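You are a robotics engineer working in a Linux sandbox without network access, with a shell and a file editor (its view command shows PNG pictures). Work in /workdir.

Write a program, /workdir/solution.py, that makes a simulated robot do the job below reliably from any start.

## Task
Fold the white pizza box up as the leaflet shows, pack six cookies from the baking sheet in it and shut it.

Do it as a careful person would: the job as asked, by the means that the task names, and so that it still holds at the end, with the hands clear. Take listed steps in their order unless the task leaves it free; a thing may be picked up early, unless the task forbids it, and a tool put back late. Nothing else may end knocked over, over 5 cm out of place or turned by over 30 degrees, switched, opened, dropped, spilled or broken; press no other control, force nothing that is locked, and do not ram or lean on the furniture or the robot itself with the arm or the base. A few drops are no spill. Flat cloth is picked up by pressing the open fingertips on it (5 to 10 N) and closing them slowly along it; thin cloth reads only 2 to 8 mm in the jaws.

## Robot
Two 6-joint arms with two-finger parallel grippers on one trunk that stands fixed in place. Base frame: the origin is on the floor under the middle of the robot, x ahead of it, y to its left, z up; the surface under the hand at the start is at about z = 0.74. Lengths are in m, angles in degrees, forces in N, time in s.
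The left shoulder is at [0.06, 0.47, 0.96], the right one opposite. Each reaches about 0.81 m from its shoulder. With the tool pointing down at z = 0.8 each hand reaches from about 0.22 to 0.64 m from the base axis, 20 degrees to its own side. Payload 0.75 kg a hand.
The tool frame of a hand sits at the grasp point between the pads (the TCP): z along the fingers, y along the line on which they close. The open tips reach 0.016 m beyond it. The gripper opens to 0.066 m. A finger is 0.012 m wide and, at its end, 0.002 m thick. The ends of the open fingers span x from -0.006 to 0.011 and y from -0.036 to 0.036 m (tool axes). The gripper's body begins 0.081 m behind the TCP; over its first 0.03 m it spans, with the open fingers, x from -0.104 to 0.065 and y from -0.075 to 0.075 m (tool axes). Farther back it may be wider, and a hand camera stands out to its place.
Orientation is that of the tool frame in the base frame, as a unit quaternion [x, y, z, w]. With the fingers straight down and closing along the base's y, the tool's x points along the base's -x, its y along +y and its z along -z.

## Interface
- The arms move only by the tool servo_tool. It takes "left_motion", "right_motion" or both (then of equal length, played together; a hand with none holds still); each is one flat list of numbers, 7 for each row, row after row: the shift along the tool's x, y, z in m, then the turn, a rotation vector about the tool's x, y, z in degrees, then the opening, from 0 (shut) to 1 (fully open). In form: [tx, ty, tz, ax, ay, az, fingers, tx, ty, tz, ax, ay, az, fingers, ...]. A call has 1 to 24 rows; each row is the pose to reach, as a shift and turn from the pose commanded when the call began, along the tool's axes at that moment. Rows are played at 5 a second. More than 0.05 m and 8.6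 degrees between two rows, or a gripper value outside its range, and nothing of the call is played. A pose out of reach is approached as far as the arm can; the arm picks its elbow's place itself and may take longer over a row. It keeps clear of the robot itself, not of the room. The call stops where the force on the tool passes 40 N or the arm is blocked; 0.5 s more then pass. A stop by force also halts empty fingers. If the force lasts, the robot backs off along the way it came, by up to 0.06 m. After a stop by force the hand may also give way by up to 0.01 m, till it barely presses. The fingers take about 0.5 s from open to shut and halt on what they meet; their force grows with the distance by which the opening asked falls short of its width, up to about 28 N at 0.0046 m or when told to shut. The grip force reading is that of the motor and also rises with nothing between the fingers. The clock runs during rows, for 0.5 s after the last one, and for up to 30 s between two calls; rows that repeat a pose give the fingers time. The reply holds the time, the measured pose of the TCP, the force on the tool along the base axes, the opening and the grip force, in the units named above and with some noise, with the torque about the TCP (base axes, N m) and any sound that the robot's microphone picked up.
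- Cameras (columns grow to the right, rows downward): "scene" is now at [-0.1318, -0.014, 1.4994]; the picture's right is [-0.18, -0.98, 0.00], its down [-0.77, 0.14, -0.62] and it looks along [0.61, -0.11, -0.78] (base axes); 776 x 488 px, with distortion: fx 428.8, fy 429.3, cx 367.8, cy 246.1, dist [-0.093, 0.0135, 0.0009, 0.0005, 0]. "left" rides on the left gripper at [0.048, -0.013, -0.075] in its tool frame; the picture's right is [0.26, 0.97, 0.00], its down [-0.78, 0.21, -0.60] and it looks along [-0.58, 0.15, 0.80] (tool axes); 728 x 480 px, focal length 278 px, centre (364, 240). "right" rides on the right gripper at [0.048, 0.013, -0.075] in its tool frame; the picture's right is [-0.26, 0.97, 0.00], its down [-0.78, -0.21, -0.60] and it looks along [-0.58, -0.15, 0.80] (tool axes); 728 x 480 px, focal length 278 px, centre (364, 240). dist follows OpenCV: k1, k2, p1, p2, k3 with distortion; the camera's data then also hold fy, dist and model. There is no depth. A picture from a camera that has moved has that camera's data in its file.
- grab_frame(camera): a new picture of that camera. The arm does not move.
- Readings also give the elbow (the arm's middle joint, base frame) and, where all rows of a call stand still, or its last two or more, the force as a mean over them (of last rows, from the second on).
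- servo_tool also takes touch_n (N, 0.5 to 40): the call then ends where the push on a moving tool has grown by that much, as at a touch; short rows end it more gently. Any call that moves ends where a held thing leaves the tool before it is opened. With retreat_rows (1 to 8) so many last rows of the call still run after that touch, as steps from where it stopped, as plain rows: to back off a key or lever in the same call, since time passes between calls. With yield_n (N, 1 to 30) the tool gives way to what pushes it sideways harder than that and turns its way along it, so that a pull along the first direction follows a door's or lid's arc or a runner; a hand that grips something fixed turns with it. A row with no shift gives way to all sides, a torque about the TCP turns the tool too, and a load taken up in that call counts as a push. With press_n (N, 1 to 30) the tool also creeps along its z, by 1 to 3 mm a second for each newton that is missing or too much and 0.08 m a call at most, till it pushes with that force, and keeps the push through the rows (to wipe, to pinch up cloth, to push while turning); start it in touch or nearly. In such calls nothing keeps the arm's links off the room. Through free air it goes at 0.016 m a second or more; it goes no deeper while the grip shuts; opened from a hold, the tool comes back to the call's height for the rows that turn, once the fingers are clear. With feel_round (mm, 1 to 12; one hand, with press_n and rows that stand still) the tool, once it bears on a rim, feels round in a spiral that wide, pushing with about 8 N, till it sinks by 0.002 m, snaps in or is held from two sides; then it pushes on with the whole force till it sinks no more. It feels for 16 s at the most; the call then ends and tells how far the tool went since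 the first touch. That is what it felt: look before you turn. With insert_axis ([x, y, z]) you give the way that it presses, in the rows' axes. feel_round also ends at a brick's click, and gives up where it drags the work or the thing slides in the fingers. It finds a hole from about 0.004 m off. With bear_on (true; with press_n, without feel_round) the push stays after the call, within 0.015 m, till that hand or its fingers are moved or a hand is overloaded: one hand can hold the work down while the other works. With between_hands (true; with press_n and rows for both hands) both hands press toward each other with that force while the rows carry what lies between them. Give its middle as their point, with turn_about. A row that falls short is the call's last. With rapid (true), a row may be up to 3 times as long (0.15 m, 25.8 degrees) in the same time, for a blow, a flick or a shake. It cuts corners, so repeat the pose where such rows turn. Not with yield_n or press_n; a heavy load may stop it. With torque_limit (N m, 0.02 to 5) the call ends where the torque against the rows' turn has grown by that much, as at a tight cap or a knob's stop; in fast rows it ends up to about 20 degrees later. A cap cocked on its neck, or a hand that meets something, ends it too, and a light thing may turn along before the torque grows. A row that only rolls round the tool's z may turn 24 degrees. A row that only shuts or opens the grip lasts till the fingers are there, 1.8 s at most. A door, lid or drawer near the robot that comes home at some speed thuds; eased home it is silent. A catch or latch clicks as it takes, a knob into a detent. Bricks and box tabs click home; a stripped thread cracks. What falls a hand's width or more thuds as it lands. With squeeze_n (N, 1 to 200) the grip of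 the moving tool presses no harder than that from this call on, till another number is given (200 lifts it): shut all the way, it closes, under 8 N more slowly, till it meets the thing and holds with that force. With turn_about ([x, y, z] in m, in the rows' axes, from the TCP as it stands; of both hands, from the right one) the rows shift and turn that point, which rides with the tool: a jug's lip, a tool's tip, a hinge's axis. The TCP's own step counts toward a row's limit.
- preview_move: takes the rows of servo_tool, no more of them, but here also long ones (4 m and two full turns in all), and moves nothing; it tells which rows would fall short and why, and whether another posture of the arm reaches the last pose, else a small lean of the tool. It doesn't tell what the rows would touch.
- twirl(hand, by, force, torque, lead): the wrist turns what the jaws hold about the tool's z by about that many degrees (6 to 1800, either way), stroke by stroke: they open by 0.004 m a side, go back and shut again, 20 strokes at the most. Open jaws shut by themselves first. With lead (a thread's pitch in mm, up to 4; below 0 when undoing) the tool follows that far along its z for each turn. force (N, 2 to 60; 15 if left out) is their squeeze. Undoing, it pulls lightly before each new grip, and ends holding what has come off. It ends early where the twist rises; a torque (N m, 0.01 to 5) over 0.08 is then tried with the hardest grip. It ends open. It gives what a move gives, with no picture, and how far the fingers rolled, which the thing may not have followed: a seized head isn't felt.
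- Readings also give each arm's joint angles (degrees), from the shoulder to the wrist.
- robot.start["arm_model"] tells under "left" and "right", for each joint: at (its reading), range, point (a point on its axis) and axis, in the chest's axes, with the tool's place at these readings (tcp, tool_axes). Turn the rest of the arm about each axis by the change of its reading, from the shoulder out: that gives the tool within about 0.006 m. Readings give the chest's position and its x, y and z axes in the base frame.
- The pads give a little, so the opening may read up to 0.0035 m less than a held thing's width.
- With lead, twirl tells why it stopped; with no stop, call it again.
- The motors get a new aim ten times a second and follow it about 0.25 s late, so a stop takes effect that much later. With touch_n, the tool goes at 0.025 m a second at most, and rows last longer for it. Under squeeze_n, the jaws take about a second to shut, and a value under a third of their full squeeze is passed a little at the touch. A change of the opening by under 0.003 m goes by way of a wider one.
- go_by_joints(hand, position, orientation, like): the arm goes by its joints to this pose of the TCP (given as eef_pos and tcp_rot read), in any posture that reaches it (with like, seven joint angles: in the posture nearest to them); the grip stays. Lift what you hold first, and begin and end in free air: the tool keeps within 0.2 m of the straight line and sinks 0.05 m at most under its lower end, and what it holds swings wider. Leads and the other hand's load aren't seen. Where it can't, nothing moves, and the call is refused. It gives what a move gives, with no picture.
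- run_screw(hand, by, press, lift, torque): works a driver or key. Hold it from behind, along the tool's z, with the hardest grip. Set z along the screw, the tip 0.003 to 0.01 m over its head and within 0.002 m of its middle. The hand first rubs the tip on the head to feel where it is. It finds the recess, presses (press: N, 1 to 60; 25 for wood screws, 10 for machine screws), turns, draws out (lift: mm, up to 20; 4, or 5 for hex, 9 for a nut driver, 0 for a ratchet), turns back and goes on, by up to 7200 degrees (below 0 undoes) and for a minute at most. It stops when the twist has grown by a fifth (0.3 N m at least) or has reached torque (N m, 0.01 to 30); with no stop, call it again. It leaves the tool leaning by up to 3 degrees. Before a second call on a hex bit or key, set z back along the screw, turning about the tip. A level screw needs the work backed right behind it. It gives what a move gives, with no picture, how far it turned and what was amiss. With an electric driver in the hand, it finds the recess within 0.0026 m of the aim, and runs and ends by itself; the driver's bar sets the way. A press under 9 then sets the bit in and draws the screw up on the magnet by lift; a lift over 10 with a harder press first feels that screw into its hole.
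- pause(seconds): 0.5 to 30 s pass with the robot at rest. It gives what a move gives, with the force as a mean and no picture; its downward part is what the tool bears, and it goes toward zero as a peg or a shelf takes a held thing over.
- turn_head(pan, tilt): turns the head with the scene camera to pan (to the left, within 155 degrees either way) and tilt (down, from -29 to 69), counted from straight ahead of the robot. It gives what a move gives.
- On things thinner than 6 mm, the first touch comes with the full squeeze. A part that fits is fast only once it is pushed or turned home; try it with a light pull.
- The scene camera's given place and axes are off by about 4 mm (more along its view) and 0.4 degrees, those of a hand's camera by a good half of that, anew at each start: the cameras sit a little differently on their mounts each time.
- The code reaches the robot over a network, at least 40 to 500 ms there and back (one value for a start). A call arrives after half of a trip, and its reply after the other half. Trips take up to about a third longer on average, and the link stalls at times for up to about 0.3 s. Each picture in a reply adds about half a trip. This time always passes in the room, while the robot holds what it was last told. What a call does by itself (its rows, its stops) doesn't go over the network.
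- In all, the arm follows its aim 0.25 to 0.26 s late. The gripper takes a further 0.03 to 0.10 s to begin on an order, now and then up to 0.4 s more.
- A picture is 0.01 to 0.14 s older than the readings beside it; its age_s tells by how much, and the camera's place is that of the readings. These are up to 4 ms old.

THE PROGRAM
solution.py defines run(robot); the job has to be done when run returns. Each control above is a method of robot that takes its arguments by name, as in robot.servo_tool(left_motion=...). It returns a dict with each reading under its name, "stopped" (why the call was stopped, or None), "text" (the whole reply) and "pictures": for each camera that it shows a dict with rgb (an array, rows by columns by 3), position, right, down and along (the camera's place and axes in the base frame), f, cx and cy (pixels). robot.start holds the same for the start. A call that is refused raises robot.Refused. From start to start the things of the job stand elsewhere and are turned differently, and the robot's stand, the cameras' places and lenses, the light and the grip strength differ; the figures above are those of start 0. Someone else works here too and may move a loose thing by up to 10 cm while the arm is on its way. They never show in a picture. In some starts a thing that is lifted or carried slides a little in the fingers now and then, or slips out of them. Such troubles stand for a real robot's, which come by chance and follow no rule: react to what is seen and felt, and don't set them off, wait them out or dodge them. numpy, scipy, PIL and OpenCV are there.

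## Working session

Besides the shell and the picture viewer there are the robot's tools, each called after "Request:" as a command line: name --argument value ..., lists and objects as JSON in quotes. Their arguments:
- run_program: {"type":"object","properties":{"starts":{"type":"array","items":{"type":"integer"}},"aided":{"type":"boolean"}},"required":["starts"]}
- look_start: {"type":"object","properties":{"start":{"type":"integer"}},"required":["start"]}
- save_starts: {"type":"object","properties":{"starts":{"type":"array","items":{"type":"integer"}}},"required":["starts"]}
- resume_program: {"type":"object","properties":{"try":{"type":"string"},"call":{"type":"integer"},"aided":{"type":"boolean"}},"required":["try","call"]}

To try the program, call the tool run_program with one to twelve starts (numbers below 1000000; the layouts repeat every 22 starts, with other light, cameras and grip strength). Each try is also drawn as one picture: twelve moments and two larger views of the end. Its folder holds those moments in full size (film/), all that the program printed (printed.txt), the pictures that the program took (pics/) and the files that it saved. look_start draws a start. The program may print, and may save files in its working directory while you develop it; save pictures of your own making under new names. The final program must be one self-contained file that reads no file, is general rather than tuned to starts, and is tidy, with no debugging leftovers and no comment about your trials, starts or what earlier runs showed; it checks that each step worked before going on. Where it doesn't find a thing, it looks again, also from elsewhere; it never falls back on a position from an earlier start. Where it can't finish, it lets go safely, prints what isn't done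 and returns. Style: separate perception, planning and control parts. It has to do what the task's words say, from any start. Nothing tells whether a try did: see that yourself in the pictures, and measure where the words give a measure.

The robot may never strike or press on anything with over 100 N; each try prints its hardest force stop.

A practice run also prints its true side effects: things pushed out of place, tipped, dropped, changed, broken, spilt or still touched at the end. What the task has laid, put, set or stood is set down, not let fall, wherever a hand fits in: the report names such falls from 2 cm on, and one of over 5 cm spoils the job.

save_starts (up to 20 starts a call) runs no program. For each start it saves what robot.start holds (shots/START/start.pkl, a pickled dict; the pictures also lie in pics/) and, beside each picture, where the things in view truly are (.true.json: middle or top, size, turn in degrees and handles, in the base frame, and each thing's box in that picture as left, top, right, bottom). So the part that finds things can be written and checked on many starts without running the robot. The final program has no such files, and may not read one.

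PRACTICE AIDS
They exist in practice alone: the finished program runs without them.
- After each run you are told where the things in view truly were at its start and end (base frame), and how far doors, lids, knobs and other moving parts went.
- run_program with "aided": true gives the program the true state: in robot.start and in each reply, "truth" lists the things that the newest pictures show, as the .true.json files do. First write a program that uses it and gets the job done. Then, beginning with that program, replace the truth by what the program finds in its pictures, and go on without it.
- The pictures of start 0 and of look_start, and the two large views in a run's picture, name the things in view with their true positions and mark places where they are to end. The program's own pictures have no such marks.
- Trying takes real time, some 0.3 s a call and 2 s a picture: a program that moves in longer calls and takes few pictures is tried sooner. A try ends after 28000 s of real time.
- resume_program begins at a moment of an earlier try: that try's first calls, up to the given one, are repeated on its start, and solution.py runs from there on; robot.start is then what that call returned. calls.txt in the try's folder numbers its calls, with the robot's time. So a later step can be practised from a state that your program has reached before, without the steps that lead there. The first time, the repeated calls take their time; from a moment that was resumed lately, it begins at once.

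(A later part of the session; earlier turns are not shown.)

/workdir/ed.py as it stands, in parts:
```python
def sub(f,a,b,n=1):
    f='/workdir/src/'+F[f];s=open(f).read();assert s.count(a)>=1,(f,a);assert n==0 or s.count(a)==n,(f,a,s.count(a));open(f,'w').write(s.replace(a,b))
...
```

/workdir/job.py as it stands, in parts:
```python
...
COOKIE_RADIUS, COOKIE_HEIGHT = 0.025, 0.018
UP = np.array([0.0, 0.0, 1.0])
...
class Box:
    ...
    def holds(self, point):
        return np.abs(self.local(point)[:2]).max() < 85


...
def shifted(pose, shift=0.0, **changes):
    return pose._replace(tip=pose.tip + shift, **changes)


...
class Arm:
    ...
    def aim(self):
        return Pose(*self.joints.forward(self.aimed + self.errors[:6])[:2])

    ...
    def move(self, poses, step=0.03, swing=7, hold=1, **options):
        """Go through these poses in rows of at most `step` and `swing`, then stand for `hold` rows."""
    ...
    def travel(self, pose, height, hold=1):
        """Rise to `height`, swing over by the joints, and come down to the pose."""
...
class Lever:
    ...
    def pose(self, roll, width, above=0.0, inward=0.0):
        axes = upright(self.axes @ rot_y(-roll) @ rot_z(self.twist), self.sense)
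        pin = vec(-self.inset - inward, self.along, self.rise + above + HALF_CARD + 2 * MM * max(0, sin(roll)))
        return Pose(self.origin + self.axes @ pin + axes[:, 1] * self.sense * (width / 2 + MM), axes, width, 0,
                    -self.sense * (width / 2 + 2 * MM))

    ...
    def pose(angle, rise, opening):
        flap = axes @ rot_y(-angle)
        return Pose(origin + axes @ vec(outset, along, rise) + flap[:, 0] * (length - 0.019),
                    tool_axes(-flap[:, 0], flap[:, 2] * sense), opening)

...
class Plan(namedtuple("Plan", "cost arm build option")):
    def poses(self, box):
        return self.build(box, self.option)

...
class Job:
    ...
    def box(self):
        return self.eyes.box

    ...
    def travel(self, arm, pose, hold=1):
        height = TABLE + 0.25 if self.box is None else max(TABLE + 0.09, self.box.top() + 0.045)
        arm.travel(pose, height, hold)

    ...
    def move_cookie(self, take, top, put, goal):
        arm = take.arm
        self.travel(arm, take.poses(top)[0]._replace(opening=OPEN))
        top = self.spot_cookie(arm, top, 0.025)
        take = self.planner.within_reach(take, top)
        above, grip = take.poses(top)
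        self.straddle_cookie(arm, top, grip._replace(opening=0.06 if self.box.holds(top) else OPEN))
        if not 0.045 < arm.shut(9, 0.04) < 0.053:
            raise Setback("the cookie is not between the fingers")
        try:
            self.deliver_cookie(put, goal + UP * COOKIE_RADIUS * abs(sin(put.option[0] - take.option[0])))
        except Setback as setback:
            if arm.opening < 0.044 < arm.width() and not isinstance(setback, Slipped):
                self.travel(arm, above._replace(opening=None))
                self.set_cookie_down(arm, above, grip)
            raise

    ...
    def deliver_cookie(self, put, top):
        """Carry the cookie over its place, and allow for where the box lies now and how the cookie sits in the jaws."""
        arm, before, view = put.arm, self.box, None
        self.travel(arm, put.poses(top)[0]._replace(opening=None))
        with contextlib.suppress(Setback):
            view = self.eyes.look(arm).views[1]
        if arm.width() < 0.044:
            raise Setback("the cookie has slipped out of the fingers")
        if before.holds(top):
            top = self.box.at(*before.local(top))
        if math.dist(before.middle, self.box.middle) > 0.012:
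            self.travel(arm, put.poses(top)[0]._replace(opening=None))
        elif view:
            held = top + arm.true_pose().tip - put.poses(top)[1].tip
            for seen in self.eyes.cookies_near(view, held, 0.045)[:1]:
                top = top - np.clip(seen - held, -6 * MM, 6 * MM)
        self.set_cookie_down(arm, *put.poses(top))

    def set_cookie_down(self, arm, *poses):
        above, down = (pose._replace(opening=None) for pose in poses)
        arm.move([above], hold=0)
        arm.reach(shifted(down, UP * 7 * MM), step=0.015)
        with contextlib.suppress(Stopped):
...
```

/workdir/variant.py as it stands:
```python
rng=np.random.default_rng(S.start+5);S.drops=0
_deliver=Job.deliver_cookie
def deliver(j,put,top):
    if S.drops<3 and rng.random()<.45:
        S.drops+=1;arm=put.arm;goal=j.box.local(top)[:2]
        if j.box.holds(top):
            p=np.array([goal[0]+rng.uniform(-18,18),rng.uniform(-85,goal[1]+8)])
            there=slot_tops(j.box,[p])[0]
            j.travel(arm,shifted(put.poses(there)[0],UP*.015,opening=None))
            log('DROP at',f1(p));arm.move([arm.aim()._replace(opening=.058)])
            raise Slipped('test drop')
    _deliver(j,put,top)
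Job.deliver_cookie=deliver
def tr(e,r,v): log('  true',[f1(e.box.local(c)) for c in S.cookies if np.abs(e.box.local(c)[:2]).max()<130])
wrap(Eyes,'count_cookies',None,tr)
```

Request:
run_program --starts '[1,19,21,10,16]' --aided true

```text
start 1: the program ran to its end; ended at 1371 s after 863 calls; force stops 2, the hardest at 40 N; side effects: cookie broken; cookie was dropped, not set down; cookie was dropped, not set down; cookie was let fall 5 cm into its place; picture: runs/079_start1/film.png
truly, at the start (base frame, m): white pizza box middle [0.322, -0.074, 0.741], turned 158.0 degrees; cookie middle [0.317, 0.225, 0.753], turned 114.0 degrees; white pizza box inside top [0.322, -0.076, 0.743], turned 158.0 degrees; cookie middle [0.481, 0.237, 0.753], turned -86.0 degrees; cookie middle [0.393, 0.311, 0.753], turned 64.0 degrees; cookie middle [0.475, 0.317, 0.753], turned -36.0 degrees; cookie middle [0.399, 0.231, 0.753], turned 14.0 degrees; cookie middle [0.311, 0.305, 0.753], turned 164.0 degrees; white pizza box front wall middle [0.369, 0.043, 0.741], turned to -0.0 degrees (shut 90.0, open 0.0); white pizza box wall top middle [0.379, 0.068, 0.741], turned to -0.0 degrees (shut 90.0, open 0.0); white pizza box left side middle [0.434, -0.119, 0.741], turned to 0.0 degrees (shut 90.0, open 0.0); white pizza box inner wall middle [0.389, 0.093, 0.741], turned to 0.0 degrees (shut 90.0, open 0.0); white pizza box left front ear middle [0.481, -0.001, 0.741], turned to -0.0 degrees (shut 90.0, open 0.0); white pizza box right side middle [0.21, -0.029, 0.741], turned to 0.0 degrees (shut 90.0, open 0.0); white pizza box right front ear middle [0.258, 0.089, 0.741], turned to -0.0 degrees (shut 90.0, open 0.0); stand pillar middle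 [0.466, 0.402, 0.789], turned -90.0 degrees
truly, at the end (base frame, m): white pizza box middle [0.437, -0.1, 0.741], turned -178.0 degrees; cookie middle [0.494, -0.131, 0.752], turned 178.0 degrees; white pizza box inside top [0.437, -0.102, 0.743], turned -178.0 degrees; cookie middle [0.388, -0.137, 0.752], turned 33.0 degrees; cookie middle [-8.648, 0.842, -60.002], turned -172.0 degrees; cookie middle [0.363, -0.02, 0.768], turned -176.0 degrees; cookie middle [0.435, -0.156, 0.752], turned 61.0 degrees; cookie middle [0.439, -0.094, 0.752], turned -45.0 degrees; white pizza box right lid wing middle [0.355, -0.353, 0.76], turned to 95.2 degrees (shut 90.0, open 0.0); stand pillar middle [0.466, 0.402, 0.789], turned -90.0 degrees; white pizza box lid flap middle [0.449, -0.448, 0.76], turned to 72.1 degrees (shut 90.0, open 0.0); pink ice cream ball middle [0.476, 0.49, 0.771], turned -20.0 degrees; purple t-shirt middle [0.289, -0.657, 0.771]; white pizza box lid middle [0.446, -0.346, 0.741], turned to -0.0 degrees (shut 90.0, open 0.0); stand pillar middle [0.518, 0.402, 0.789], turned -90.0 degrees; baking sheet middle [0.396, 0.271, 0.742], turned 94.0 degrees
truly, parts that move: white pizza box front wall turns from 90 (shut) to 0 (open) degrees: -0 at the start, -0.1 to 90.6 on the way, 89.4 at the end; white pizza box wall top turns from 90 (shut) to 0 (open) degrees: -0 at the start, -0 to 92 on the way, 90.8 at the end; white pizza box left side turns from 90 (shut) to 0 (open) degrees: 0 at the start, 0 to 138.4 on the way, 89.3 at the end; white pizza box inner wall turns from 90 (shut) to 0 (open) degrees: 0 at the start, 0 to 110.8 on the way, 88.3 at the end; white pizza box left front ear turns from 90 (shut) to 0 (open) degrees: -0 at the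 start, -5.9 to 149.5 on the way, 89.6 at the end; white pizza box right side turns from 90 (shut) to 0 (open) degrees: 0 at the start, 0 to 137.5 on the way, 89.3 at the end; white pizza box right front ear turns from 90 (shut) to 0 (open) degrees: -0 at the start, -4.4 to 142.3 on the way, 89.6 at the end; white pizza box lid flap turns from 90 (shut) to 0 (open) degrees: 0 at the start, 0 to 124.6 on the way, 72.1 at the end
packing six cookies: test drop
packing six cookies: test drop
packing six cookies: test drop
packing six cookies: stopped in row 8 (left hand): the held thing left the tool; the commanded pose is now the measured one
packing six cookies: only 4 cookies can be seen
packing six cookies: only 4 cookies can be seen
Gave up at: only 4 cookies can be seen. Not done: packing six cookies, shutting the lid.

start 19: the program ran to its end; ended at 1923 s after 1007 calls; force stops 2, the hardest at 47 N; side effects: cookie was dropped, not set down; cookie was dropped, not set down; cookie was let fall 6 cm into its place; cookie was let fall 5 cm into its place; cookie was let fall 6 cm into its place; picture: runs/079_start19/film.png
truly, at the start (base frame, m): white pizza box middle [0.448, -0.24, 0.741], turned -175.0 degrees; cookie middle [0.585, 0.194, 0.753], turned -17.0 degrees; white pizza box inside top [0.448, -0.242, 0.743], turned -175.0 degrees; cookie middle [0.51, 0.162, 0.753], turned 83.0 degrees; cookie middle [0.434, 0.13, 0.753], turned -177.0 degrees; cookie middle [0.541, 0.088, 0.753], turned 33.0 degrees; cookie middle [0.466, 0.056, 0.753], turned 133.0 degrees; cookie middle [0.616, 0.12, 0.753], turned -67.0 degrees; white pizza box front wall middle [0.437, -0.115, 0.741], turned to -0.0 degrees (shut 90.0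, open 0.0); white pizza box right front ear middle [0.316, -0.124, 0.741], turned to -0.0 degrees (shut 90.0, open 0.0); white pizza box wall top middle [0.434, -0.088, 0.741], turned to -0.0 degrees (shut 90.0, open 0.0); white pizza box inner wall middle [0.432, -0.061, 0.741], turned to 0.0 degrees (shut 90.0, open 0.0); white pizza box right side middle [0.328, -0.251, 0.741], turned to 0.0 degrees (shut 90.0, open 0.0); white pizza box left front ear middle [0.556, -0.103, 0.741], turned to -0.0 degrees (shut 90.0, open 0.0); baking sheet middle [0.525, 0.125, 0.742], turned 113.0 degrees; white pizza box left side middle [0.568, -0.229, 0.741], turned to 0.0 degrees (shut 90.0, open 0.0)
truly, at the end (base frame, m): white pizza box middle [0.487, -0.112, 0.741], turned -178.0 degrees; white pizza box inside top [0.488, -0.114, 0.743], turned -178.0 degrees; white pizza box back wall middle [0.491, -0.214, 0.766], turned to 87.5 degrees (shut 90.0, open 0.0); purple t-shirt middle [0.439, -0.757, 0.771]; pink ice cream ball middle [0.626, 0.39, 0.771], turned -20.0 degrees; white pizza box right lid wing middle [0.396, -0.119, 0.768], turned to 91.8 degrees (shut 90.0, open 0.0); stand pillar middle [0.616, 0.302, 0.789], turned -90.0 degrees; white pizza box right side middle [0.391, -0.115, 0.766], turned to 89.6 degrees (shut 90.0, open 0.0); white pizza box lid middle [0.488, -0.119, 0.787], turned to 93.8 degrees (shut 90.0, open 0.0)
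truly, parts that move: white pizza box front wall turns from 90 (shut) to 0 (open) degrees: -0 at the start, -0.3 to 90.6 on the way, 89.4 at the end; white pizza box right front ear turns from 90 (shut) to 0 (open) degrees: -0 at the start, -4.6 to 148.7 on the way, 89.6 at the end; white pizza box wall top turns from 90 (shut) to 0 (open) degrees: -0 at the start, -0 to 94.8 on the way, 93.6 at the end; white pizza box inner wall turns from 90 (shut) to 0 (open) degrees: 0 at the start, 0 to 110 on the way, 85.5 at the end; white pizza box right side turns from 90 (shut) to 0 (open) degrees: 0 at the start, 0 to 137.6 on the way, 89.6 at the end; white pizza box left front ear turns from 90 (shut) to 0 (open) degrees: -0 at the start, -6.8 to 148.9 on the way, 90.1 at the end; white pizza box left side turns from 90 (shut) to 0 (open) degrees: 0 at the start, 0 to 139.2 on the way, 89.6 at the end; white pizza box back wall turns from 90 (shut) to 0 (open) degrees: -0 at the start, -1 to 90.5 on the way, 87.5 at the end
folding the left side up: the fingers missed the card
folding the left wing up: stopped in row 10 (right hand): the force on the tool passed its limit at 47 N (the readings are from after the stop); the commanded pose is now the measured one
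packing six cookies: test drop
packing six cookies: test drop
packing six cookies: test drop
packing six cookies: the cookie is not where it was
packing six cookies: the cookie is not where it was
packing six cookies: the cookie is not where it was
packing six cookies: the cookie is not where it was
packing six cookies: one that fell lies upside down in the box
Done: the box is folded, packed with six cookies and shut.

start 21: the program ran to its end; ended at 1336 s after 942 calls; force stops 1, the hardest at 40 N; side effects: cookie was dropped, not set down; cookie was dropped, not set down; cookie was let fall 7 cm into its place; cookie was let fall 7 cm into its place; picture: runs/079_start21/film.png
truly, at the start (base frame, m): white pizza box middle [0.382, -0.201, 0.741], turned 147.0 degrees; cookie middle [0.334, 0.082, 0.753], turned -91.0 degrees; white pizza box inside top [0.381, -0.203, 0.743], turned 147.0 degrees; cookie middle [0.383, 0.185, 0.753], turned 119.0 degrees; cookie middle [0.356, 0.263, 0.753], turned 19.0 degrees; cookie middle [0.28, 0.236, 0.753], turned 69.0 degrees; cookie middle [0.307, 0.159, 0.753], turned 169.0 degrees; cookie middle [0.41, 0.108, 0.753], turned -141.0 degrees; baking sheet middle [0.345, 0.172, 0.742], turned -161.0 degrees; stand pillar middle [0.516, 0.302, 0.789], turned -90.0 degrees; stand pillar middle [0.568, 0.302, 0.789], turned -90.0 degrees; white pizza box right side middle [0.28, -0.136, 0.741], turned to 0.0 degrees (shut 90.0, open 0.0); white pizza box right front ear middle [0.349, -0.029, 0.741], turned to -0.0 degrees (shut 90.0, open 0.0); white pizza box front wall middle [0.45, -0.095, 0.741], turned to -0.0 degrees (shut 90.0, open 0.0); white pizza box wall top middle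 [0.464, -0.072, 0.741], turned to -0.0 degrees (shut 90.0, open 0.0); pink ice cream ball middle [0.526, 0.39, 0.771], turned -20.0 degrees
truly, at the end (base frame, m): white pizza box middle [0.44, -0.077, 0.741], turned -179.0 degrees; white pizza box inside top [0.44, -0.079, 0.743], turned -179.0 degrees; pink ice cream ball middle [0.526, 0.39, 0.771], turned -20.0 degrees; stand pillar middle [0.516, 0.302, 0.789], turned -90.0 degrees; purple t-shirt middle [0.339, -0.757, 0.771]; stand pillar middle [0.568, 0.302, 0.789], turned -90.0 degrees; purple ice cream ball middle [0.596, 0.39, 0.771], turned 120.0 degrees; baking sheet middle [0.346, 0.172, 0.742], turned -161.0 degrees; white pizza box back wall middle [0.442, -0.18, 0.766], turned to 87.4 degrees (shut 90.0, open 0.0); wafer roll middle [0.616, 0.302, 0.783], turned -90.0 degrees; white pizza box right lid wing middle [0.349, -0.082, 0.771], turned to 90.9 degrees (shut 90.0, open 0.0); blue ice cream ball middle [0.666, 0.39, 0.771], turned -90.0 degrees; wafer roll middle [0.652, 0.302, 0.783], turned -90.0 degrees; white pizza box right side middle [0.344, -0.079, 0.766], turned to 89.5 degrees (shut 90.0, open 0.0)
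truly, parts that move: white pizza box right side turns from 90 (shut) to 0 (open) degrees: 0 at the start, 0 to 136.7 on the way, 89.5 at the end; white pizza box right front ear turns from 90 (shut) to 0 (open) degrees: -0 at the start, -3.2 to 140.8 on the way, 90.9 at the end; white pizza box front wall turns from 90 (shut) to 0 (open) degrees: -0 at the start, -0.2 to 90.6 on the way, 89.4 at the end; white pizza box wall top turns from 90 (shut) to 0 (open) degrees: -0 at the start, -0.5 to 93.8 on the way, 92.7 at the end; white pizza box inner wall turns from 90 (shut) to 0 (open) degrees: 0 at the start, 0 to 110.6 on the way, 86.4 at the end; white pizza box right back ear turns from 90 (shut) to 0 (open) degrees: 0 at the start, -3.4 to 161 on the way, 89.7 at the end; white pizza box left lid wing turns from 90 (shut) to 0 (open) degrees: 0 at the start, 0 to 160.7 on the way, 92.1 at the end; white pizza box lid turns from 90 (shut) to 0 (open) degrees: -0 at the start, -1.2 to 92.4 on the way, 92.4 at the end
folding the left wing up: it has bent no farther
packing six cookies: test drop
packing six cookies: test drop
packing six cookies: test drop
packing six cookies: one that fell lies upside down in the box
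Done: the box is folded, packed with six cookies and shut.

start 10: the program ran to its end; ended at 1382 s after 955 calls; force stops 0; side effects: cookie was dropped, not set down; cookie was let fall 7 cm into its place; picture: runs/079_start10/film.png
truly, at the start (base frame, m): white pizza box middle [0.413, -0.247, 0.741], turned 149.0 degrees; cookie middle [0.528, 0.15, 0.753], turned -70.0 degrees; white pizza box inside top [0.412, -0.248, 0.743], turned 149.0 degrees; cookie middle [0.446, 0.07, 0.753], turned -120.0 degrees; cookie middle [0.364, 0.15, 0.753], turned 90.0 degrees; cookie middle [0.364, 0.07, 0.753], turned 140.0 degrees; cookie middle [0.446, 0.15, 0.753], turned -170.0 degrees; cookie middle [0.528, 0.07, 0.753], turned -20.0 degrees; baking sheet middle [0.446, 0.11, 0.742], turned -90.0 degrees; white pizza box right side middle [0.31, -0.185, 0.741], turned to 0.0 degrees (shut 90.0, open 0.0); white pizza box right front ear middle [0.375, -0.076, 0.741], turned to 0.0 degrees (shut 90.0, open 0.0); white pizza box front wall middle [0.478, -0.139, 0.741], turned to -0.0 degrees (shut 90.0, open 0.0); white pizza box wall top middle [0.492, -0.115, 0.741], turned to -0.0 degrees (shut 90.0, open 0.0); white pizza box right back ear middle [0.246, -0.293, 0.741], turned to 0.0 degrees (shut 90.0, open 0.0); white pizza box inner wall middle [0.505, -0.092, 0.741], turned to 0.0 degrees (shut 90.0, open 0.0); stand pillar middle [0.566, 0.302, 0.789], turned -90.0 degrees
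truly, at the end (base frame, m): white pizza box middle [0.429, -0.12, 0.741], turned 180.0 degrees; white pizza box inside top [0.429, -0.121, 0.743], turned 180.0 degrees; white pizza box back wall middle [0.428, -0.222, 0.766], turned to 87.5 degrees (shut 90.0, open 0.0); pink ice cream ball middle [0.576, 0.39, 0.771], turned -20.0 degrees; stand pillar middle [0.566, 0.302, 0.789], turned -90.0 degrees; purple t-shirt middle [0.389, -0.757, 0.771]; stand pillar middle [0.618, 0.302, 0.789], turned -90.0 degrees; white pizza box right lid wing middle [0.337, -0.123, 0.769], turned to 89.1 degrees (shut 90.0, open 0.0); white pizza box right side middle [0.332, -0.119, 0.766], turned to 89.6 degrees (shut 90.0, open 0.0); white pizza box lid middle [0.429, -0.127, 0.788], turned to 93.4 degrees (shut 90.0, open 0.0); purple ice cream ball middle [0.646, 0.39, 0.771], turned 120.0 degrees
truly, parts that move: white pizza box right side turns from 90 (shut) to 0 (open) degrees: 0 at the start, 0 to 137.2 on the way, 89.6 at the end; white pizza box right front ear turns from 90 (shut) to 0 (open) degrees: 0 at the start, -3.9 to 147 on the way, 89.6 at the end; white pizza box front wall turns from 90 (shut) to 0 (open) degrees: -0 at the start, -0.1 to 90.6 on the way, 89.4 at the end; white pizza box wall top turns from 90 (shut) to 0 (open) degrees: -0 at the start, -0.2 to 97.5 on the way, 93.7 at the end; white pizza box right back ear turns from 90 (shut) to 0 (open) degrees: 0 at the start, -4.1 to 162.1 on the way, 89.9 at the end; white pizza box inner wall turns from 90 (shut) to 0 (open) degrees: 0 at the start, 0 to 110.2 on the way, 85.4 at the end; white pizza box back wall turns from 90 (shut) to 0 (open) degrees: -0 at the start, -1.5 to 90.5 on the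 way, 87.5 at the end; white pizza box lid turns from 90 (shut) to 0 (open) degrees: -0 at the start, -1.1 to 93.4 on the way, 93.4 at the end
packing six cookies: test drop
packing six cookies: test drop
Done: the box is folded, packed with six cookies and shut.

start 16: the program ran to its end; ended at 1379 s after 861 calls; force stops 0; side effects: cookie was dropped, not set down; cookie was dropped, not set down; cookie was let fall 7 cm into its place; cookie was let fall 7 cm into its place; picture: runs/079_start16/film.png
truly, at the start (base frame, m): white pizza box middle [0.461, -0.064, 0.741], turned -177.0 degrees; cookie middle [0.426, 0.351, 0.753], turned 151.0 degrees; white pizza box inside top [0.461, -0.066, 0.743], turned -177.0 degrees; cookie middle [0.507, 0.337, 0.753], turned 51.0 degrees; cookie middle [0.493, 0.259, 0.753], turned 1.0 degrees; cookie middle [0.587, 0.324, 0.753], turned -49.0 degrees; cookie middle [0.574, 0.245, 0.753], turned -99.0 degrees; cookie middle [0.413, 0.272, 0.753], turned 101.0 degrees; white pizza box right side middle [0.341, -0.07, 0.741], turned to 0.0 degrees (shut 90.0, open 0.0); white pizza box right front ear middle [0.335, 0.058, 0.741], turned to -0.0 degrees (shut 90.0, open 0.0); baking sheet middle [0.5, 0.298, 0.742], turned 81.0 degrees; stand pillar middle [0.566, 0.452, 0.789], turned -90.0 degrees; white pizza box right back ear middle [0.347, -0.195, 0.741], turned to 0.0 degrees (shut 90.0, open 0.0); white pizza box front wall middle [0.456, 0.062, 0.741], turned to -0.0 degrees (shut 90.0, open 0.0); white pizza box wall top middle [0.454, 0.089, 0.741], turned to -0.0 degrees (shut 90.0, open 0.0); white pizza box inner wall middle [0.453, 0.116, 0.741], turned to 0.0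 degrees (shut 90.0, open 0.0)
truly, at the end (base frame, m): white pizza box middle [0.45, -0.04, 0.741], turned -178.0 degrees; white pizza box inside top [0.45, -0.042, 0.743], turned -178.0 degrees; purple t-shirt middle [0.389, -0.607, 0.771]; stand pillar middle [0.566, 0.452, 0.789], turned -90.0 degrees; baking sheet middle [0.5, 0.298, 0.742], turned 81.0 degrees; pink ice cream ball middle [0.576, 0.54, 0.771], turned -20.0 degrees; stand pillar middle [0.618, 0.452, 0.789], turned -90.0 degrees; white pizza box back wall middle [0.452, -0.143, 0.766], turned to 87.5 degrees (shut 90.0, open 0.0); purple ice cream ball middle [0.646, 0.54, 0.771], turned 120.0 degrees; wafer roll middle [0.666, 0.452, 0.783], turned -90.0 degrees
truly, parts that move: white pizza box right side turns from 90 (shut) to 0 (open) degrees: 0 at the start, 0 to 133 on the way, 89.6 at the end; white pizza box right front ear turns from 90 (shut) to 0 (open) degrees: -0 at the start, -0.4 to 149.2 on the way, 89.6 at the end; white pizza box right back ear turns from 90 (shut) to 0 (open) degrees: 0 at the start, 0 to 162.1 on the way, 90 at the end; white pizza box front wall turns from 90 (shut) to 0 (open) degrees: -0 at the start, -0.1 to 90.6 on the way, 89.4 at the end; white pizza box wall top turns from 90 (shut) to 0 (open) degrees: -0 at the start, -0 to 97 on the way, 93.7 at the end; white pizza box inner wall turns from 90 (shut) to 0 (open) degrees: 0 at the start, 0 to 110.6 on the way, 85.4 at the end; white pizza box right lid wing turns from 90 (shut) to 0 (open) degrees: 0 at the start, 0 to 165 on the way, 90.6 at the end; white pizza box lid flap turns from 90 (shut) to 0 (open) degrees: 0 at the start, 0 to 124 on the way, 86 at the end
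packing six cookies: test drop
packing six cookies: test drop
packing six cookies: test drop
Done: the box is folded, packed with six cookies and shut.
```

```bash
cd /workdir && cp job.py solution.py; for n in 1; do echo == $n; sed -n '/## packing six/,$p' $(find runs/079_start$n -name log.txt) | grep -v "look#" | sed -E "s/ +/ /g; s/', '//g" | tac | sed '/DROP at .6/q' | tac | cut -c1-130 | head -70; done; echo == 19; grep -B4 "not where" runs/079_start19/log.txt | sed -E "s/ +/ /g; s/', '//g" | cut -c1-130 | head -14
```

```text
== 1
1138 DROP at [65 -84]
1140 !! packing six cookies: test drop
1148 count 4 ['[-49 32][55 34]']
1148 true ['[-43 26 11][61 28 11][51 -62 27][80 -82 27]']
1164 cookie l (5, 0, 0) (20, 45, 0) c0/3 [52 -36]
1167 near 1 [2 1 0] err [9 -8 1]
1170 near 1 [0 0 0] err [9 -8 1]
1172 near 1 [-1 0 0] err [8 -8 1]
1177 shut l 49.2
1181 near 1 [0 -3 0] err [10 -11 1]
1189 STOP stopped in row 5 (left hand): the force on the tool changed by as much as was asked; the commanded pose now lies on the 
1196 count 3 ['[-51 34][53 35]']
1196 true ['[-45 27 11][59 27 11][81 -89 27][44 -45 29]']
1212 cookie r (0, 0, 0) (0, 0, 0) c0/0 [-0 56]
1216 near 1 [3 3 0] err [17 -5 -17]
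1218 near 2 [0 1 0] err [17 -4 -17]
1219 near 2 [0 2 0] err [17 -3 -17]
1225 shut r 48.4
1228 near 1 [-2 -3 0] err [14 -7 -7]
1240 count 4 ['[-51 34][53 36][8 56]']
1240 true ['[-45 27 11][61 29 11][82 -89 27][15 50 11]']
1256 cookie l (15, 0, 0) (30, 20, 0) c0/1 [0 -6]
1258 near 3 [1 1 0] err [8 -8 1]
1261 near 2 [0 0 0] err [8 -8 1]
1263 near 2 [0 0 0] err [8 -8 1]
1268 shut l 48.9
1270 STOP stopped in row 8 (left hand): the held thing left the tool; the commanded pose is now the measured one
1270 !! packing six cookies: stopped in row 8 (left hand): the held thing left the tool; the commanded pose is now the measured on
1277 count 4 ['[-51 34][55 36][8 56]']
1277 true ['[-45 27 11][61 29 11][82 -89 27][15 50 11]']
1293 cookie l (15, 0, 0) (30, 20, 0) c0/1 [-0 -6]
1296 near 3 [3 0 0] err [9 -8 1]
1297 near 2 [-1 0 0] err [8 -8 1]
1299 near 2 [-1 0 0] err [8 -8 1]
1305 shut l 48.7
1309 near 1 [-1 0 0] err [11 -8 2]
1316 STOP stopped in row 3 (left hand): the force on the tool changed by as much as was asked; the commanded pose now lies on the 
1323 count 4 ['[-51 34][2 -6][8 56][53 36]']
1323 true ['[-45 27 11][61 29 11][82 -89 27][15 50 11][9 -12 11]']
1339 !! packing six cookies: only 4 cookies can be seen
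1339 count 4 ['[-51 34][2 -4][53 36][8 56]']
1339 true ['[-45 27 11][61 29 11][82 -89 27][15 50 11][9 -12 11]']
1355 !! packing six cookies: only 4 cookies can be seen
1355 count 4 ['[-51 33][2 -6][53 36][8 55]']
1355 true ['[-45 26 11][61 28 11][82 -89 27][15 49 11][9 -13 11]']
1371 !! Gave up at: only 4 cookies can be seen. Not done: packing six cookies, shutting the lid.
1371 end cpu 56 calls 863
== 19
1471 count 5 ['[-54 30][7 53][54 32]']
1471 true ['[-59 26 11][49 29 11][2 50 11][10 -68 28]']
1490 cookie r (5, 20, 0) (0, 0, 0) c0/0 [0 -6]
1494 near 0
1494 !! packing six cookies: the cookie is not where it was
--
1504 count 5 ['[-54 30][7 53][54 32]']
1504 true ['[-59 26 11][49 29 11][2 50 11][10 -68 28]']
1524 cookie r (5, 20, 0) (0, 0, 0) c0/0 [0 -6]
1528 near 0
1528 !! packing six cookies: the cookie is not where it was
--
1538 count 5 ['[-52 30][7 53][54 32]']
1538 true ['[-59 26 11][49 29 11][2 50 11][10 -68 28]']
```

```bash
cd /workdir && cat > /tmp/e6.py <<'EOF'
from ed import *
sub('e','''        arm, before, view = put.arm, self.box, None
        self.travel(arm, put.poses(top)[0]._replace(opening=None))
''','''        arm, before, view = put.arm, self.box, None
        self.carry_cookie(arm, *put.poses(top))
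''')
sub('e','''        self.set_cookie_down(arm, *put.poses(top))

    def set_cookie_down(self, arm, *poses):
        above, down = (pose._replace(opening=None) for pose in poses)
        arm.move([above], hold=0)
''','''        self.set_cookie_down(arm, put.poses(top)[1])

    def carry_cookie(self, arm, above, down):
        """From one place in the tray to another, a cookie need only clear the other cookies."""
        if self.box.holds(arm.aim().tip) and self.box.holds(down.tip):
            low = shifted(down, UP * 2 * COOKIE_HEIGHT, opening=None)
            arm.move([shifted(arm.aim(), UP * 2 * COOKIE_HEIGHT)])
            arm.travel(low, low.tip[2])
        else:
            self.travel(arm, above._replace(opening=None))

    def set_cookie_down(self, arm, pose):
        down = pose._replace(opening=None)
        arm.move([shifted(down, UP * (arm.aim().tip - down.tip)[2])], hold=0)
''')
sub('e','self.set_cookie_down(arm, above, grip)','self.set_cookie_down(arm, grip)')
EOF
PYTHONPATH=/workdir python3 /tmp/e6.py && python3 build.py && awk 'length>120' job.py; python3 -m pyflakes job.py 2>&1 | head; sed -n 160,166p src/c_control.py; grep -n "^Pose" -A2 src/*.py; for n in 12 19 16; do python3 dry2.py $n | sed 's/.*pack/pack/' & done; wait; cp job.py solution.py; rm -rf /tmp/src_080; cp -r src /tmp/src_080
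```

```text
python3.13: No module named pyflakes
    def true_pose(self):
        return Pose(*self.joints.forward(self.angles() + self.errors[:6])[:2])

    def aim(self):
        return Pose(*self.joints.forward(self.aimed + self.errors[:6])[:2])

    def camera_pose(self, angles, errors):
src/c_control.py:10:Pose = namedtuple("Pose", "tip axes opening press lever", defaults=(None, None, None))
src/c_control.py-11-Chain = namedtuple("Chain", "tip axes jacobian points")
src/c_control.py-12-Row = namedtuple("Row", "tip axes opening angles drift press lever")
pack cl20/35 cl15/30!0/13 cl20/35 cl5/20 cl5/20 cl0/5 shut 0 tuck(12,0,25,-1)c1 bs(10,0,-90)c1
pack cl0/15 cr0/0 cl0/15 cr0/0 cl0/15 cr0/0 cl10/25 cl15/30 cl0/15 shut 0 tuck(12,0,25,-1)c1 bs(10,0,-90)c1
pack cr25/10 Sl10/0 cr25/10 Sl20/5 cr25/10 cr35/20 Sl0/0 cr25/10 cl5/20 shut 0 tuck(16,0,50,-1)c1 bs(10,0,-90)c1
```

Request:
run_program --starts '[782,679,661,663,664,665,668,669,675,680,681,786]'

```text
start 782: the program ran to its end; ended at 1521 s after 764 calls; force stops 1, the hardest at 40 N; side effects: none; picture: runs/080_start782/film.png
truly, at the start (base frame, m): white pizza box middle [0.399, -0.096, 0.741], turned -178.0 degrees; cookie middle [0.349, 0.362, 0.753], turned 68.0 degrees; white pizza box inside top [0.399, -0.097, 0.743], turned -178.0 degrees; cookie middle [0.375, 0.285, 0.753], turned 168.0 degrees; cookie middle [0.425, 0.388, 0.753], turned 18.0 degrees; cookie middle [0.401, 0.207, 0.753], turned -92.0 degrees; cookie middle [0.451, 0.31, 0.753], turned 118.0 degrees; cookie middle [0.477, 0.232, 0.753], turned -142.0 degrees; white pizza box right front ear middle [0.274, 0.028, 0.741], turned to -0.0 degrees (shut 90.0, open 0.0); white pizza box front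 wall middle [0.395, 0.03, 0.741], turned to -0.0 degrees (shut 90.0, open 0.0); white pizza box wall top middle [0.394, 0.057, 0.741], turned to -0.0 degrees (shut 90.0, open 0.0); white pizza box inner wall middle [0.393, 0.084, 0.741], turned to 0.0 degrees (shut 90.0, open 0.0); white pizza box right side middle [0.278, -0.099, 0.741], turned to 0.0 degrees (shut 90.0, open 0.0); white pizza box left front ear middle [0.515, 0.036, 0.741], turned to -0.0 degrees (shut 90.0, open 0.0); stand pillar middle [0.566, 0.402, 0.789], turned -90.0 degrees; pink ice cream ball middle [0.576, 0.49, 0.771], turned -20.0 degrees
truly, at the end (base frame, m): purple t-shirt middle [0.389, -0.657, 0.771]; baking sheet middle [0.413, 0.297, 0.742], turned -162.0 degrees; stand pillar middle [0.566, 0.402, 0.789], turned -90.0 degrees; pink ice cream ball middle [0.576, 0.49, 0.771], turned -20.0 degrees; white pizza box back wall middle [0.458, -0.196, 0.766], turned to 89.1 degrees (shut 90.0, open 0.0); stand pillar middle [0.618, 0.402, 0.789], turned -90.0 degrees; purple ice cream ball middle [0.646, 0.49, 0.771], turned 120.0 degrees; white pizza box right lid wing middle [0.359, -0.104, 0.767], turned to 91.6 degrees (shut 90.0, open 0.0); white pizza box right side middle [0.353, -0.102, 0.766], turned to 89.4 degrees (shut 90.0, open 0.0); wafer roll middle [0.666, 0.402, 0.783], turned -90.0 degrees; white pizza box lid middle [0.45, -0.1, 0.786], turned to 92.8 degrees (shut 90.0, open 0.0)
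truly, parts that move: white pizza box right front ear turns from 90 (shut) to 0 (open) degrees: -0 at the start, -0.2 to 144.7 on the way, 89.6 at the end; white pizza box front wall turns from 90 (shut) to 0 (open) degrees: -0 at the start, -1.3 to 90.6 on the way, 89.4 at the end; white pizza box wall top turns from 90 (shut) to 0 (open) degrees: -0 at the start, -0.3 to 90.9 on the way, 90.1 at the end; white pizza box inner wall turns from 90 (shut) to 0 (open) degrees: 0 at the start, 0 to 111 on the way, 89 at the end; white pizza box right side turns from 90 (shut) to 0 (open) degrees: 0 at the start, 0 to 133.1 on the way, 89.4 at the end; white pizza box left front ear turns from 90 (shut) to 0 (open) degrees: -0 at the start, -4.9 to 148.4 on the way, 89.6 at the end; white pizza box right back ear turns from 90 (shut) to 0 (open) degrees: 0 at the start, -0.6 to 164.1 on the way, 89.6 at the end; white pizza box right lid wing turns from 90 (shut) to 0 (open) degrees: 0 at the start, 0 to 159.8 on the way, 91.6 at the end
Done: the box is folded, packed with six cookies and shut.

start 679: the program ran to its end; ended at 1312 s after 784 calls; force stops 0; side effects: none; picture: runs/080_start679/film.png
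truly, at the start (base frame, m): white pizza box middle [0.448, -0.24, 0.741], turned -175.0 degrees; cookie middle [0.585, 0.194, 0.753], turned -17.0 degrees; white pizza box inside top [0.448, -0.242, 0.743], turned -175.0 degrees; cookie middle [0.51, 0.162, 0.753], turned 83.0 degrees; cookie middle [0.434, 0.13, 0.753], turned -177.0 degrees; cookie middle [0.541, 0.088, 0.753], turned 33.0 degrees; cookie middle [0.466, 0.056, 0.753], turned 133.0 degrees; cookie middle [0.616, 0.12, 0.753], turned -67.0 degrees; white pizza box right front ear middle [0.316, -0.124, 0.741], turned to -0.0 degrees (shut 90.0, open 0.0); white pizza box front wall middle [0.437, -0.115, 0.741], turned to -0.0 degrees (shut 90.0, open 0.0); white pizza box wall top middle [0.434, -0.088, 0.741], turned to -0.0 degrees (shut 90.0, open 0.0); white pizza box inner wall middle [0.432, -0.061, 0.741], turned to 0.0 degrees (shut 90.0, open 0.0); white pizza box right side middle [0.328, -0.251, 0.741], turned to 0.0 degrees (shut 90.0, open 0.0); baking sheet middle [0.525, 0.125, 0.742], turned 113.0 degrees; stand pillar middle [0.616, 0.302, 0.789], turned -90.0 degrees; white pizza box left front ear middle [0.556, -0.103, 0.741], turned to -0.0 degrees (shut 90.0, open 0.0)
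truly, at the end (base frame, m): purple t-shirt middle [0.439, -0.757, 0.771]; white pizza box back wall middle [0.496, -0.199, 0.766], turned to 89.1 degrees (shut 90.0, open 0.0); pink ice cream ball middle [0.626, 0.39, 0.771], turned -20.0 degrees; stand pillar middle [0.616, 0.302, 0.789], turned -90.0 degrees; white pizza box right lid wing middle [0.4, -0.104, 0.767], turned to 90.3 degrees (shut 90.0, open 0.0); white pizza box right side middle [0.395, -0.101, 0.766], turned to 89.5 degrees (shut 90.0, open 0.0)
truly, parts that move: white pizza box right front ear turns from 90 (shut) to 0 (open) degrees: -0 at the start, -4.1 to 146.5 on the way, 89.6 at the end; white pizza box front wall turns from 90 (shut) to 0 (open) degrees: -0 at the start, -0.1 to 90.6 on the way, 89.4 at the end; white pizza box wall top turns from 90 (shut) to 0 (open) degrees: -0 at the start, -0 to 90.2 on the way, 89.5 at the end; white pizza box inner wall turns from 90 (shut) to 0 (open) degrees: 0 at the start, 0 to 110.4 on the way, 89.6 at the end; white pizza box right side turns from 90 (shut) to 0 (open) degrees: 0 at the start, 0 to 137.3 on the way, 89.5 at the end; white pizza box left front ear turns from 90 (shut) to 0 (open) degrees: -0 at the start, -6.8 to 149.7 on the way, 89.6 at the end; white pizza box right back ear turns from 90 (shut) to 0 (open) degrees: 0 at the start, -1 to 163.2 on the way, 90.1 at the end; white pizza box left side turns from 90 (shut) to 0 (open) degrees: 0 at the start, 0 to 139 on the way, 89.5 at the end
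packing six cookies: the cookie is not where it was
Done: the box is folded, packed with six cookies and shut.

start 661: the program ran to its end; ended at 1427 s after 696 calls; force stops 1, the hardest at 40 N; side effects: none; picture: runs/080_start661/film.png
truly, at the start (base frame, m): white pizza box middle [0.322, -0.074, 0.741], turned 158.0 degrees; cookie middle [0.317, 0.225, 0.753], turned 114.0 degrees; white pizza box inside top [0.322, -0.076, 0.743], turned 158.0 degrees; cookie middle [0.481, 0.237, 0.753], turned -86.0 degrees; cookie middle [0.393, 0.311, 0.753], turned 64.0 degrees; cookie middle [0.475, 0.317, 0.753], turned -36.0 degrees; cookie middle [0.399, 0.231, 0.753], turned 14.0 degrees; cookie middle [0.311, 0.305, 0.753], turned 164.0 degrees; stand pillar middle [0.466, 0.402, 0.789], turned -90.0 degrees; baking sheet middle [0.396, 0.271, 0.742], turned 94.0 degrees; stand pillar middle [0.518, 0.402, 0.789], turned -90.0 degrees; white pizza box right side middle [0.21, -0.029, 0.741], turned to 0.0 degrees (shut 90.0, open 0.0); wafer roll middle [0.566, 0.402, 0.783], turned -90.0 degrees; pink ice cream ball middle [0.476, 0.49, 0.771], turned -20.0 degrees; white pizza box front wall middle [0.369, 0.043, 0.741], turned to -0.0 degrees (shut 90.0, open 0.0); white pizza box right front ear middle [0.258, 0.089, 0.741], turned to -0.0 degrees (shut 90.0, open 0.0)
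truly, at the end (base frame, m): stand pillar middle [0.466, 0.402, 0.789], turned -90.0 degrees; pink ice cream ball middle [0.476, 0.49, 0.771], turned -20.0 degrees; purple t-shirt middle [0.289, -0.657, 0.771]; stand pillar middle [0.518, 0.402, 0.789], turned -90.0 degrees; baking sheet middle [0.396, 0.271, 0.742], turned 94.0 degrees; purple ice cream ball middle [0.546, 0.49, 0.771], turned 120.0 degrees; wafer roll middle [0.566, 0.402, 0.783], turned -90.0 degrees; wafer roll middle [0.602, 0.402, 0.783], turned -90.0 degrees; blue ice cream ball middle [0.616, 0.49, 0.771], turned -90.0 degrees; topping board middle [0.601, 0.45, 0.755], turned -90.0 degrees; wafer roll middle [0.638, 0.402, 0.783], turned -90.0 degrees; checked dishcloth middle [0.551, -0.65, 0.742]; white pizza box right front ear middle [0.386, 0.099, 0.766], turned to 89.6 degrees (shut 90.0, open 0.0); wafer roll middle [0.674, 0.402, 0.783], turned -90.0 degrees; white pizza box wall top middle [0.454, 0.1, 0.789], turned to 91.2 degrees (shut 90.0, open 0.0)
truly, parts that move: white pizza box right side turns from 90 (shut) to 0 (open) degrees: 0 at the start, 0 to 137.4 on the way, 89.4 at the end; white pizza box front wall turns from 90 (shut) to 0 (open) degrees: -0 at the start, -0.3 to 90.6 on the way, 89.4 at the end; white pizza box right front ear turns from 90 (shut) to 0 (open) degrees: -0 at the start, -4.3 to 146 on the way, 89.6 at the end; white pizza box wall top turns from 90 (shut) to 0 (open) degrees: -0 at the start, -0.4 to 91.9 on the way, 91.2 at the end; white pizza box inner wall turns from 90 (shut) to 0 (open) degrees: 0 at the start, 0 to 110.4 on the way, 87.9 at the end; white pizza box lid flap turns from 90 (shut) to 0 (open) degrees: 0 at the start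, 0 to 135.5 on the way, 87.7 at the end; white pizza box left lid wing turns from 90 (shut) to 0 (open) degrees: 0 at the start, 0 to 163.1 on the way, 95 at the end; white pizza box lid turns from 90 (shut) to 0 (open) degrees: -0 at the start, -1.5 to 92.1 on the way, 91.7 at the end
Done: the box is folded, packed with six cookies and shut.

start 663: the program ran to its end; ended at 1313 s after 806 calls; force stops 0; side effects: none; picture: runs/080_start663/film.png
truly, at the start (base frame, m): white pizza box middle [0.334, -0.065, 0.741], turned 143.0 degrees; cookie middle [0.42, 0.314, 0.753], turned 52.0 degrees; white pizza box inside top [0.333, -0.066, 0.743], turned 143.0 degrees; cookie middle [0.408, 0.234, 0.753], turned 1.0 degrees; cookie middle [0.339, 0.326, 0.753], turned 151.0 degrees; cookie middle [0.327, 0.247, 0.753], turned 102.0 degrees; cookie middle [0.501, 0.301, 0.753], turned -48.0 degrees; cookie middle [0.489, 0.222, 0.753], turned -98.0 degrees; stand pillar middle [0.466, 0.452, 0.789], turned -90.0 degrees; white pizza box right side middle [0.238, 0.007, 0.741], turned to 0.0 degrees (shut 90.0, open 0.0); stand pillar middle [0.518, 0.452, 0.789], turned -90.0 degrees; white pizza box right front ear middle [0.314, 0.109, 0.741], turned to 0.0 degrees (shut 90.0, open 0.0); white pizza box front wall middle [0.41, 0.036, 0.741], turned to -0.0 degrees (shut 90.0, open 0.0); pink ice cream ball middle [0.476, 0.54, 0.771], turned -20.0 degrees; white pizza box wall top middle [0.426, 0.058, 0.741], turned to -0.0 degrees (shut 90.0, open 0.0); white pizza box back wall middle [0.259, -0.166, 0.741], turned to -0.0 degrees (shut 90.0, open 0.0)
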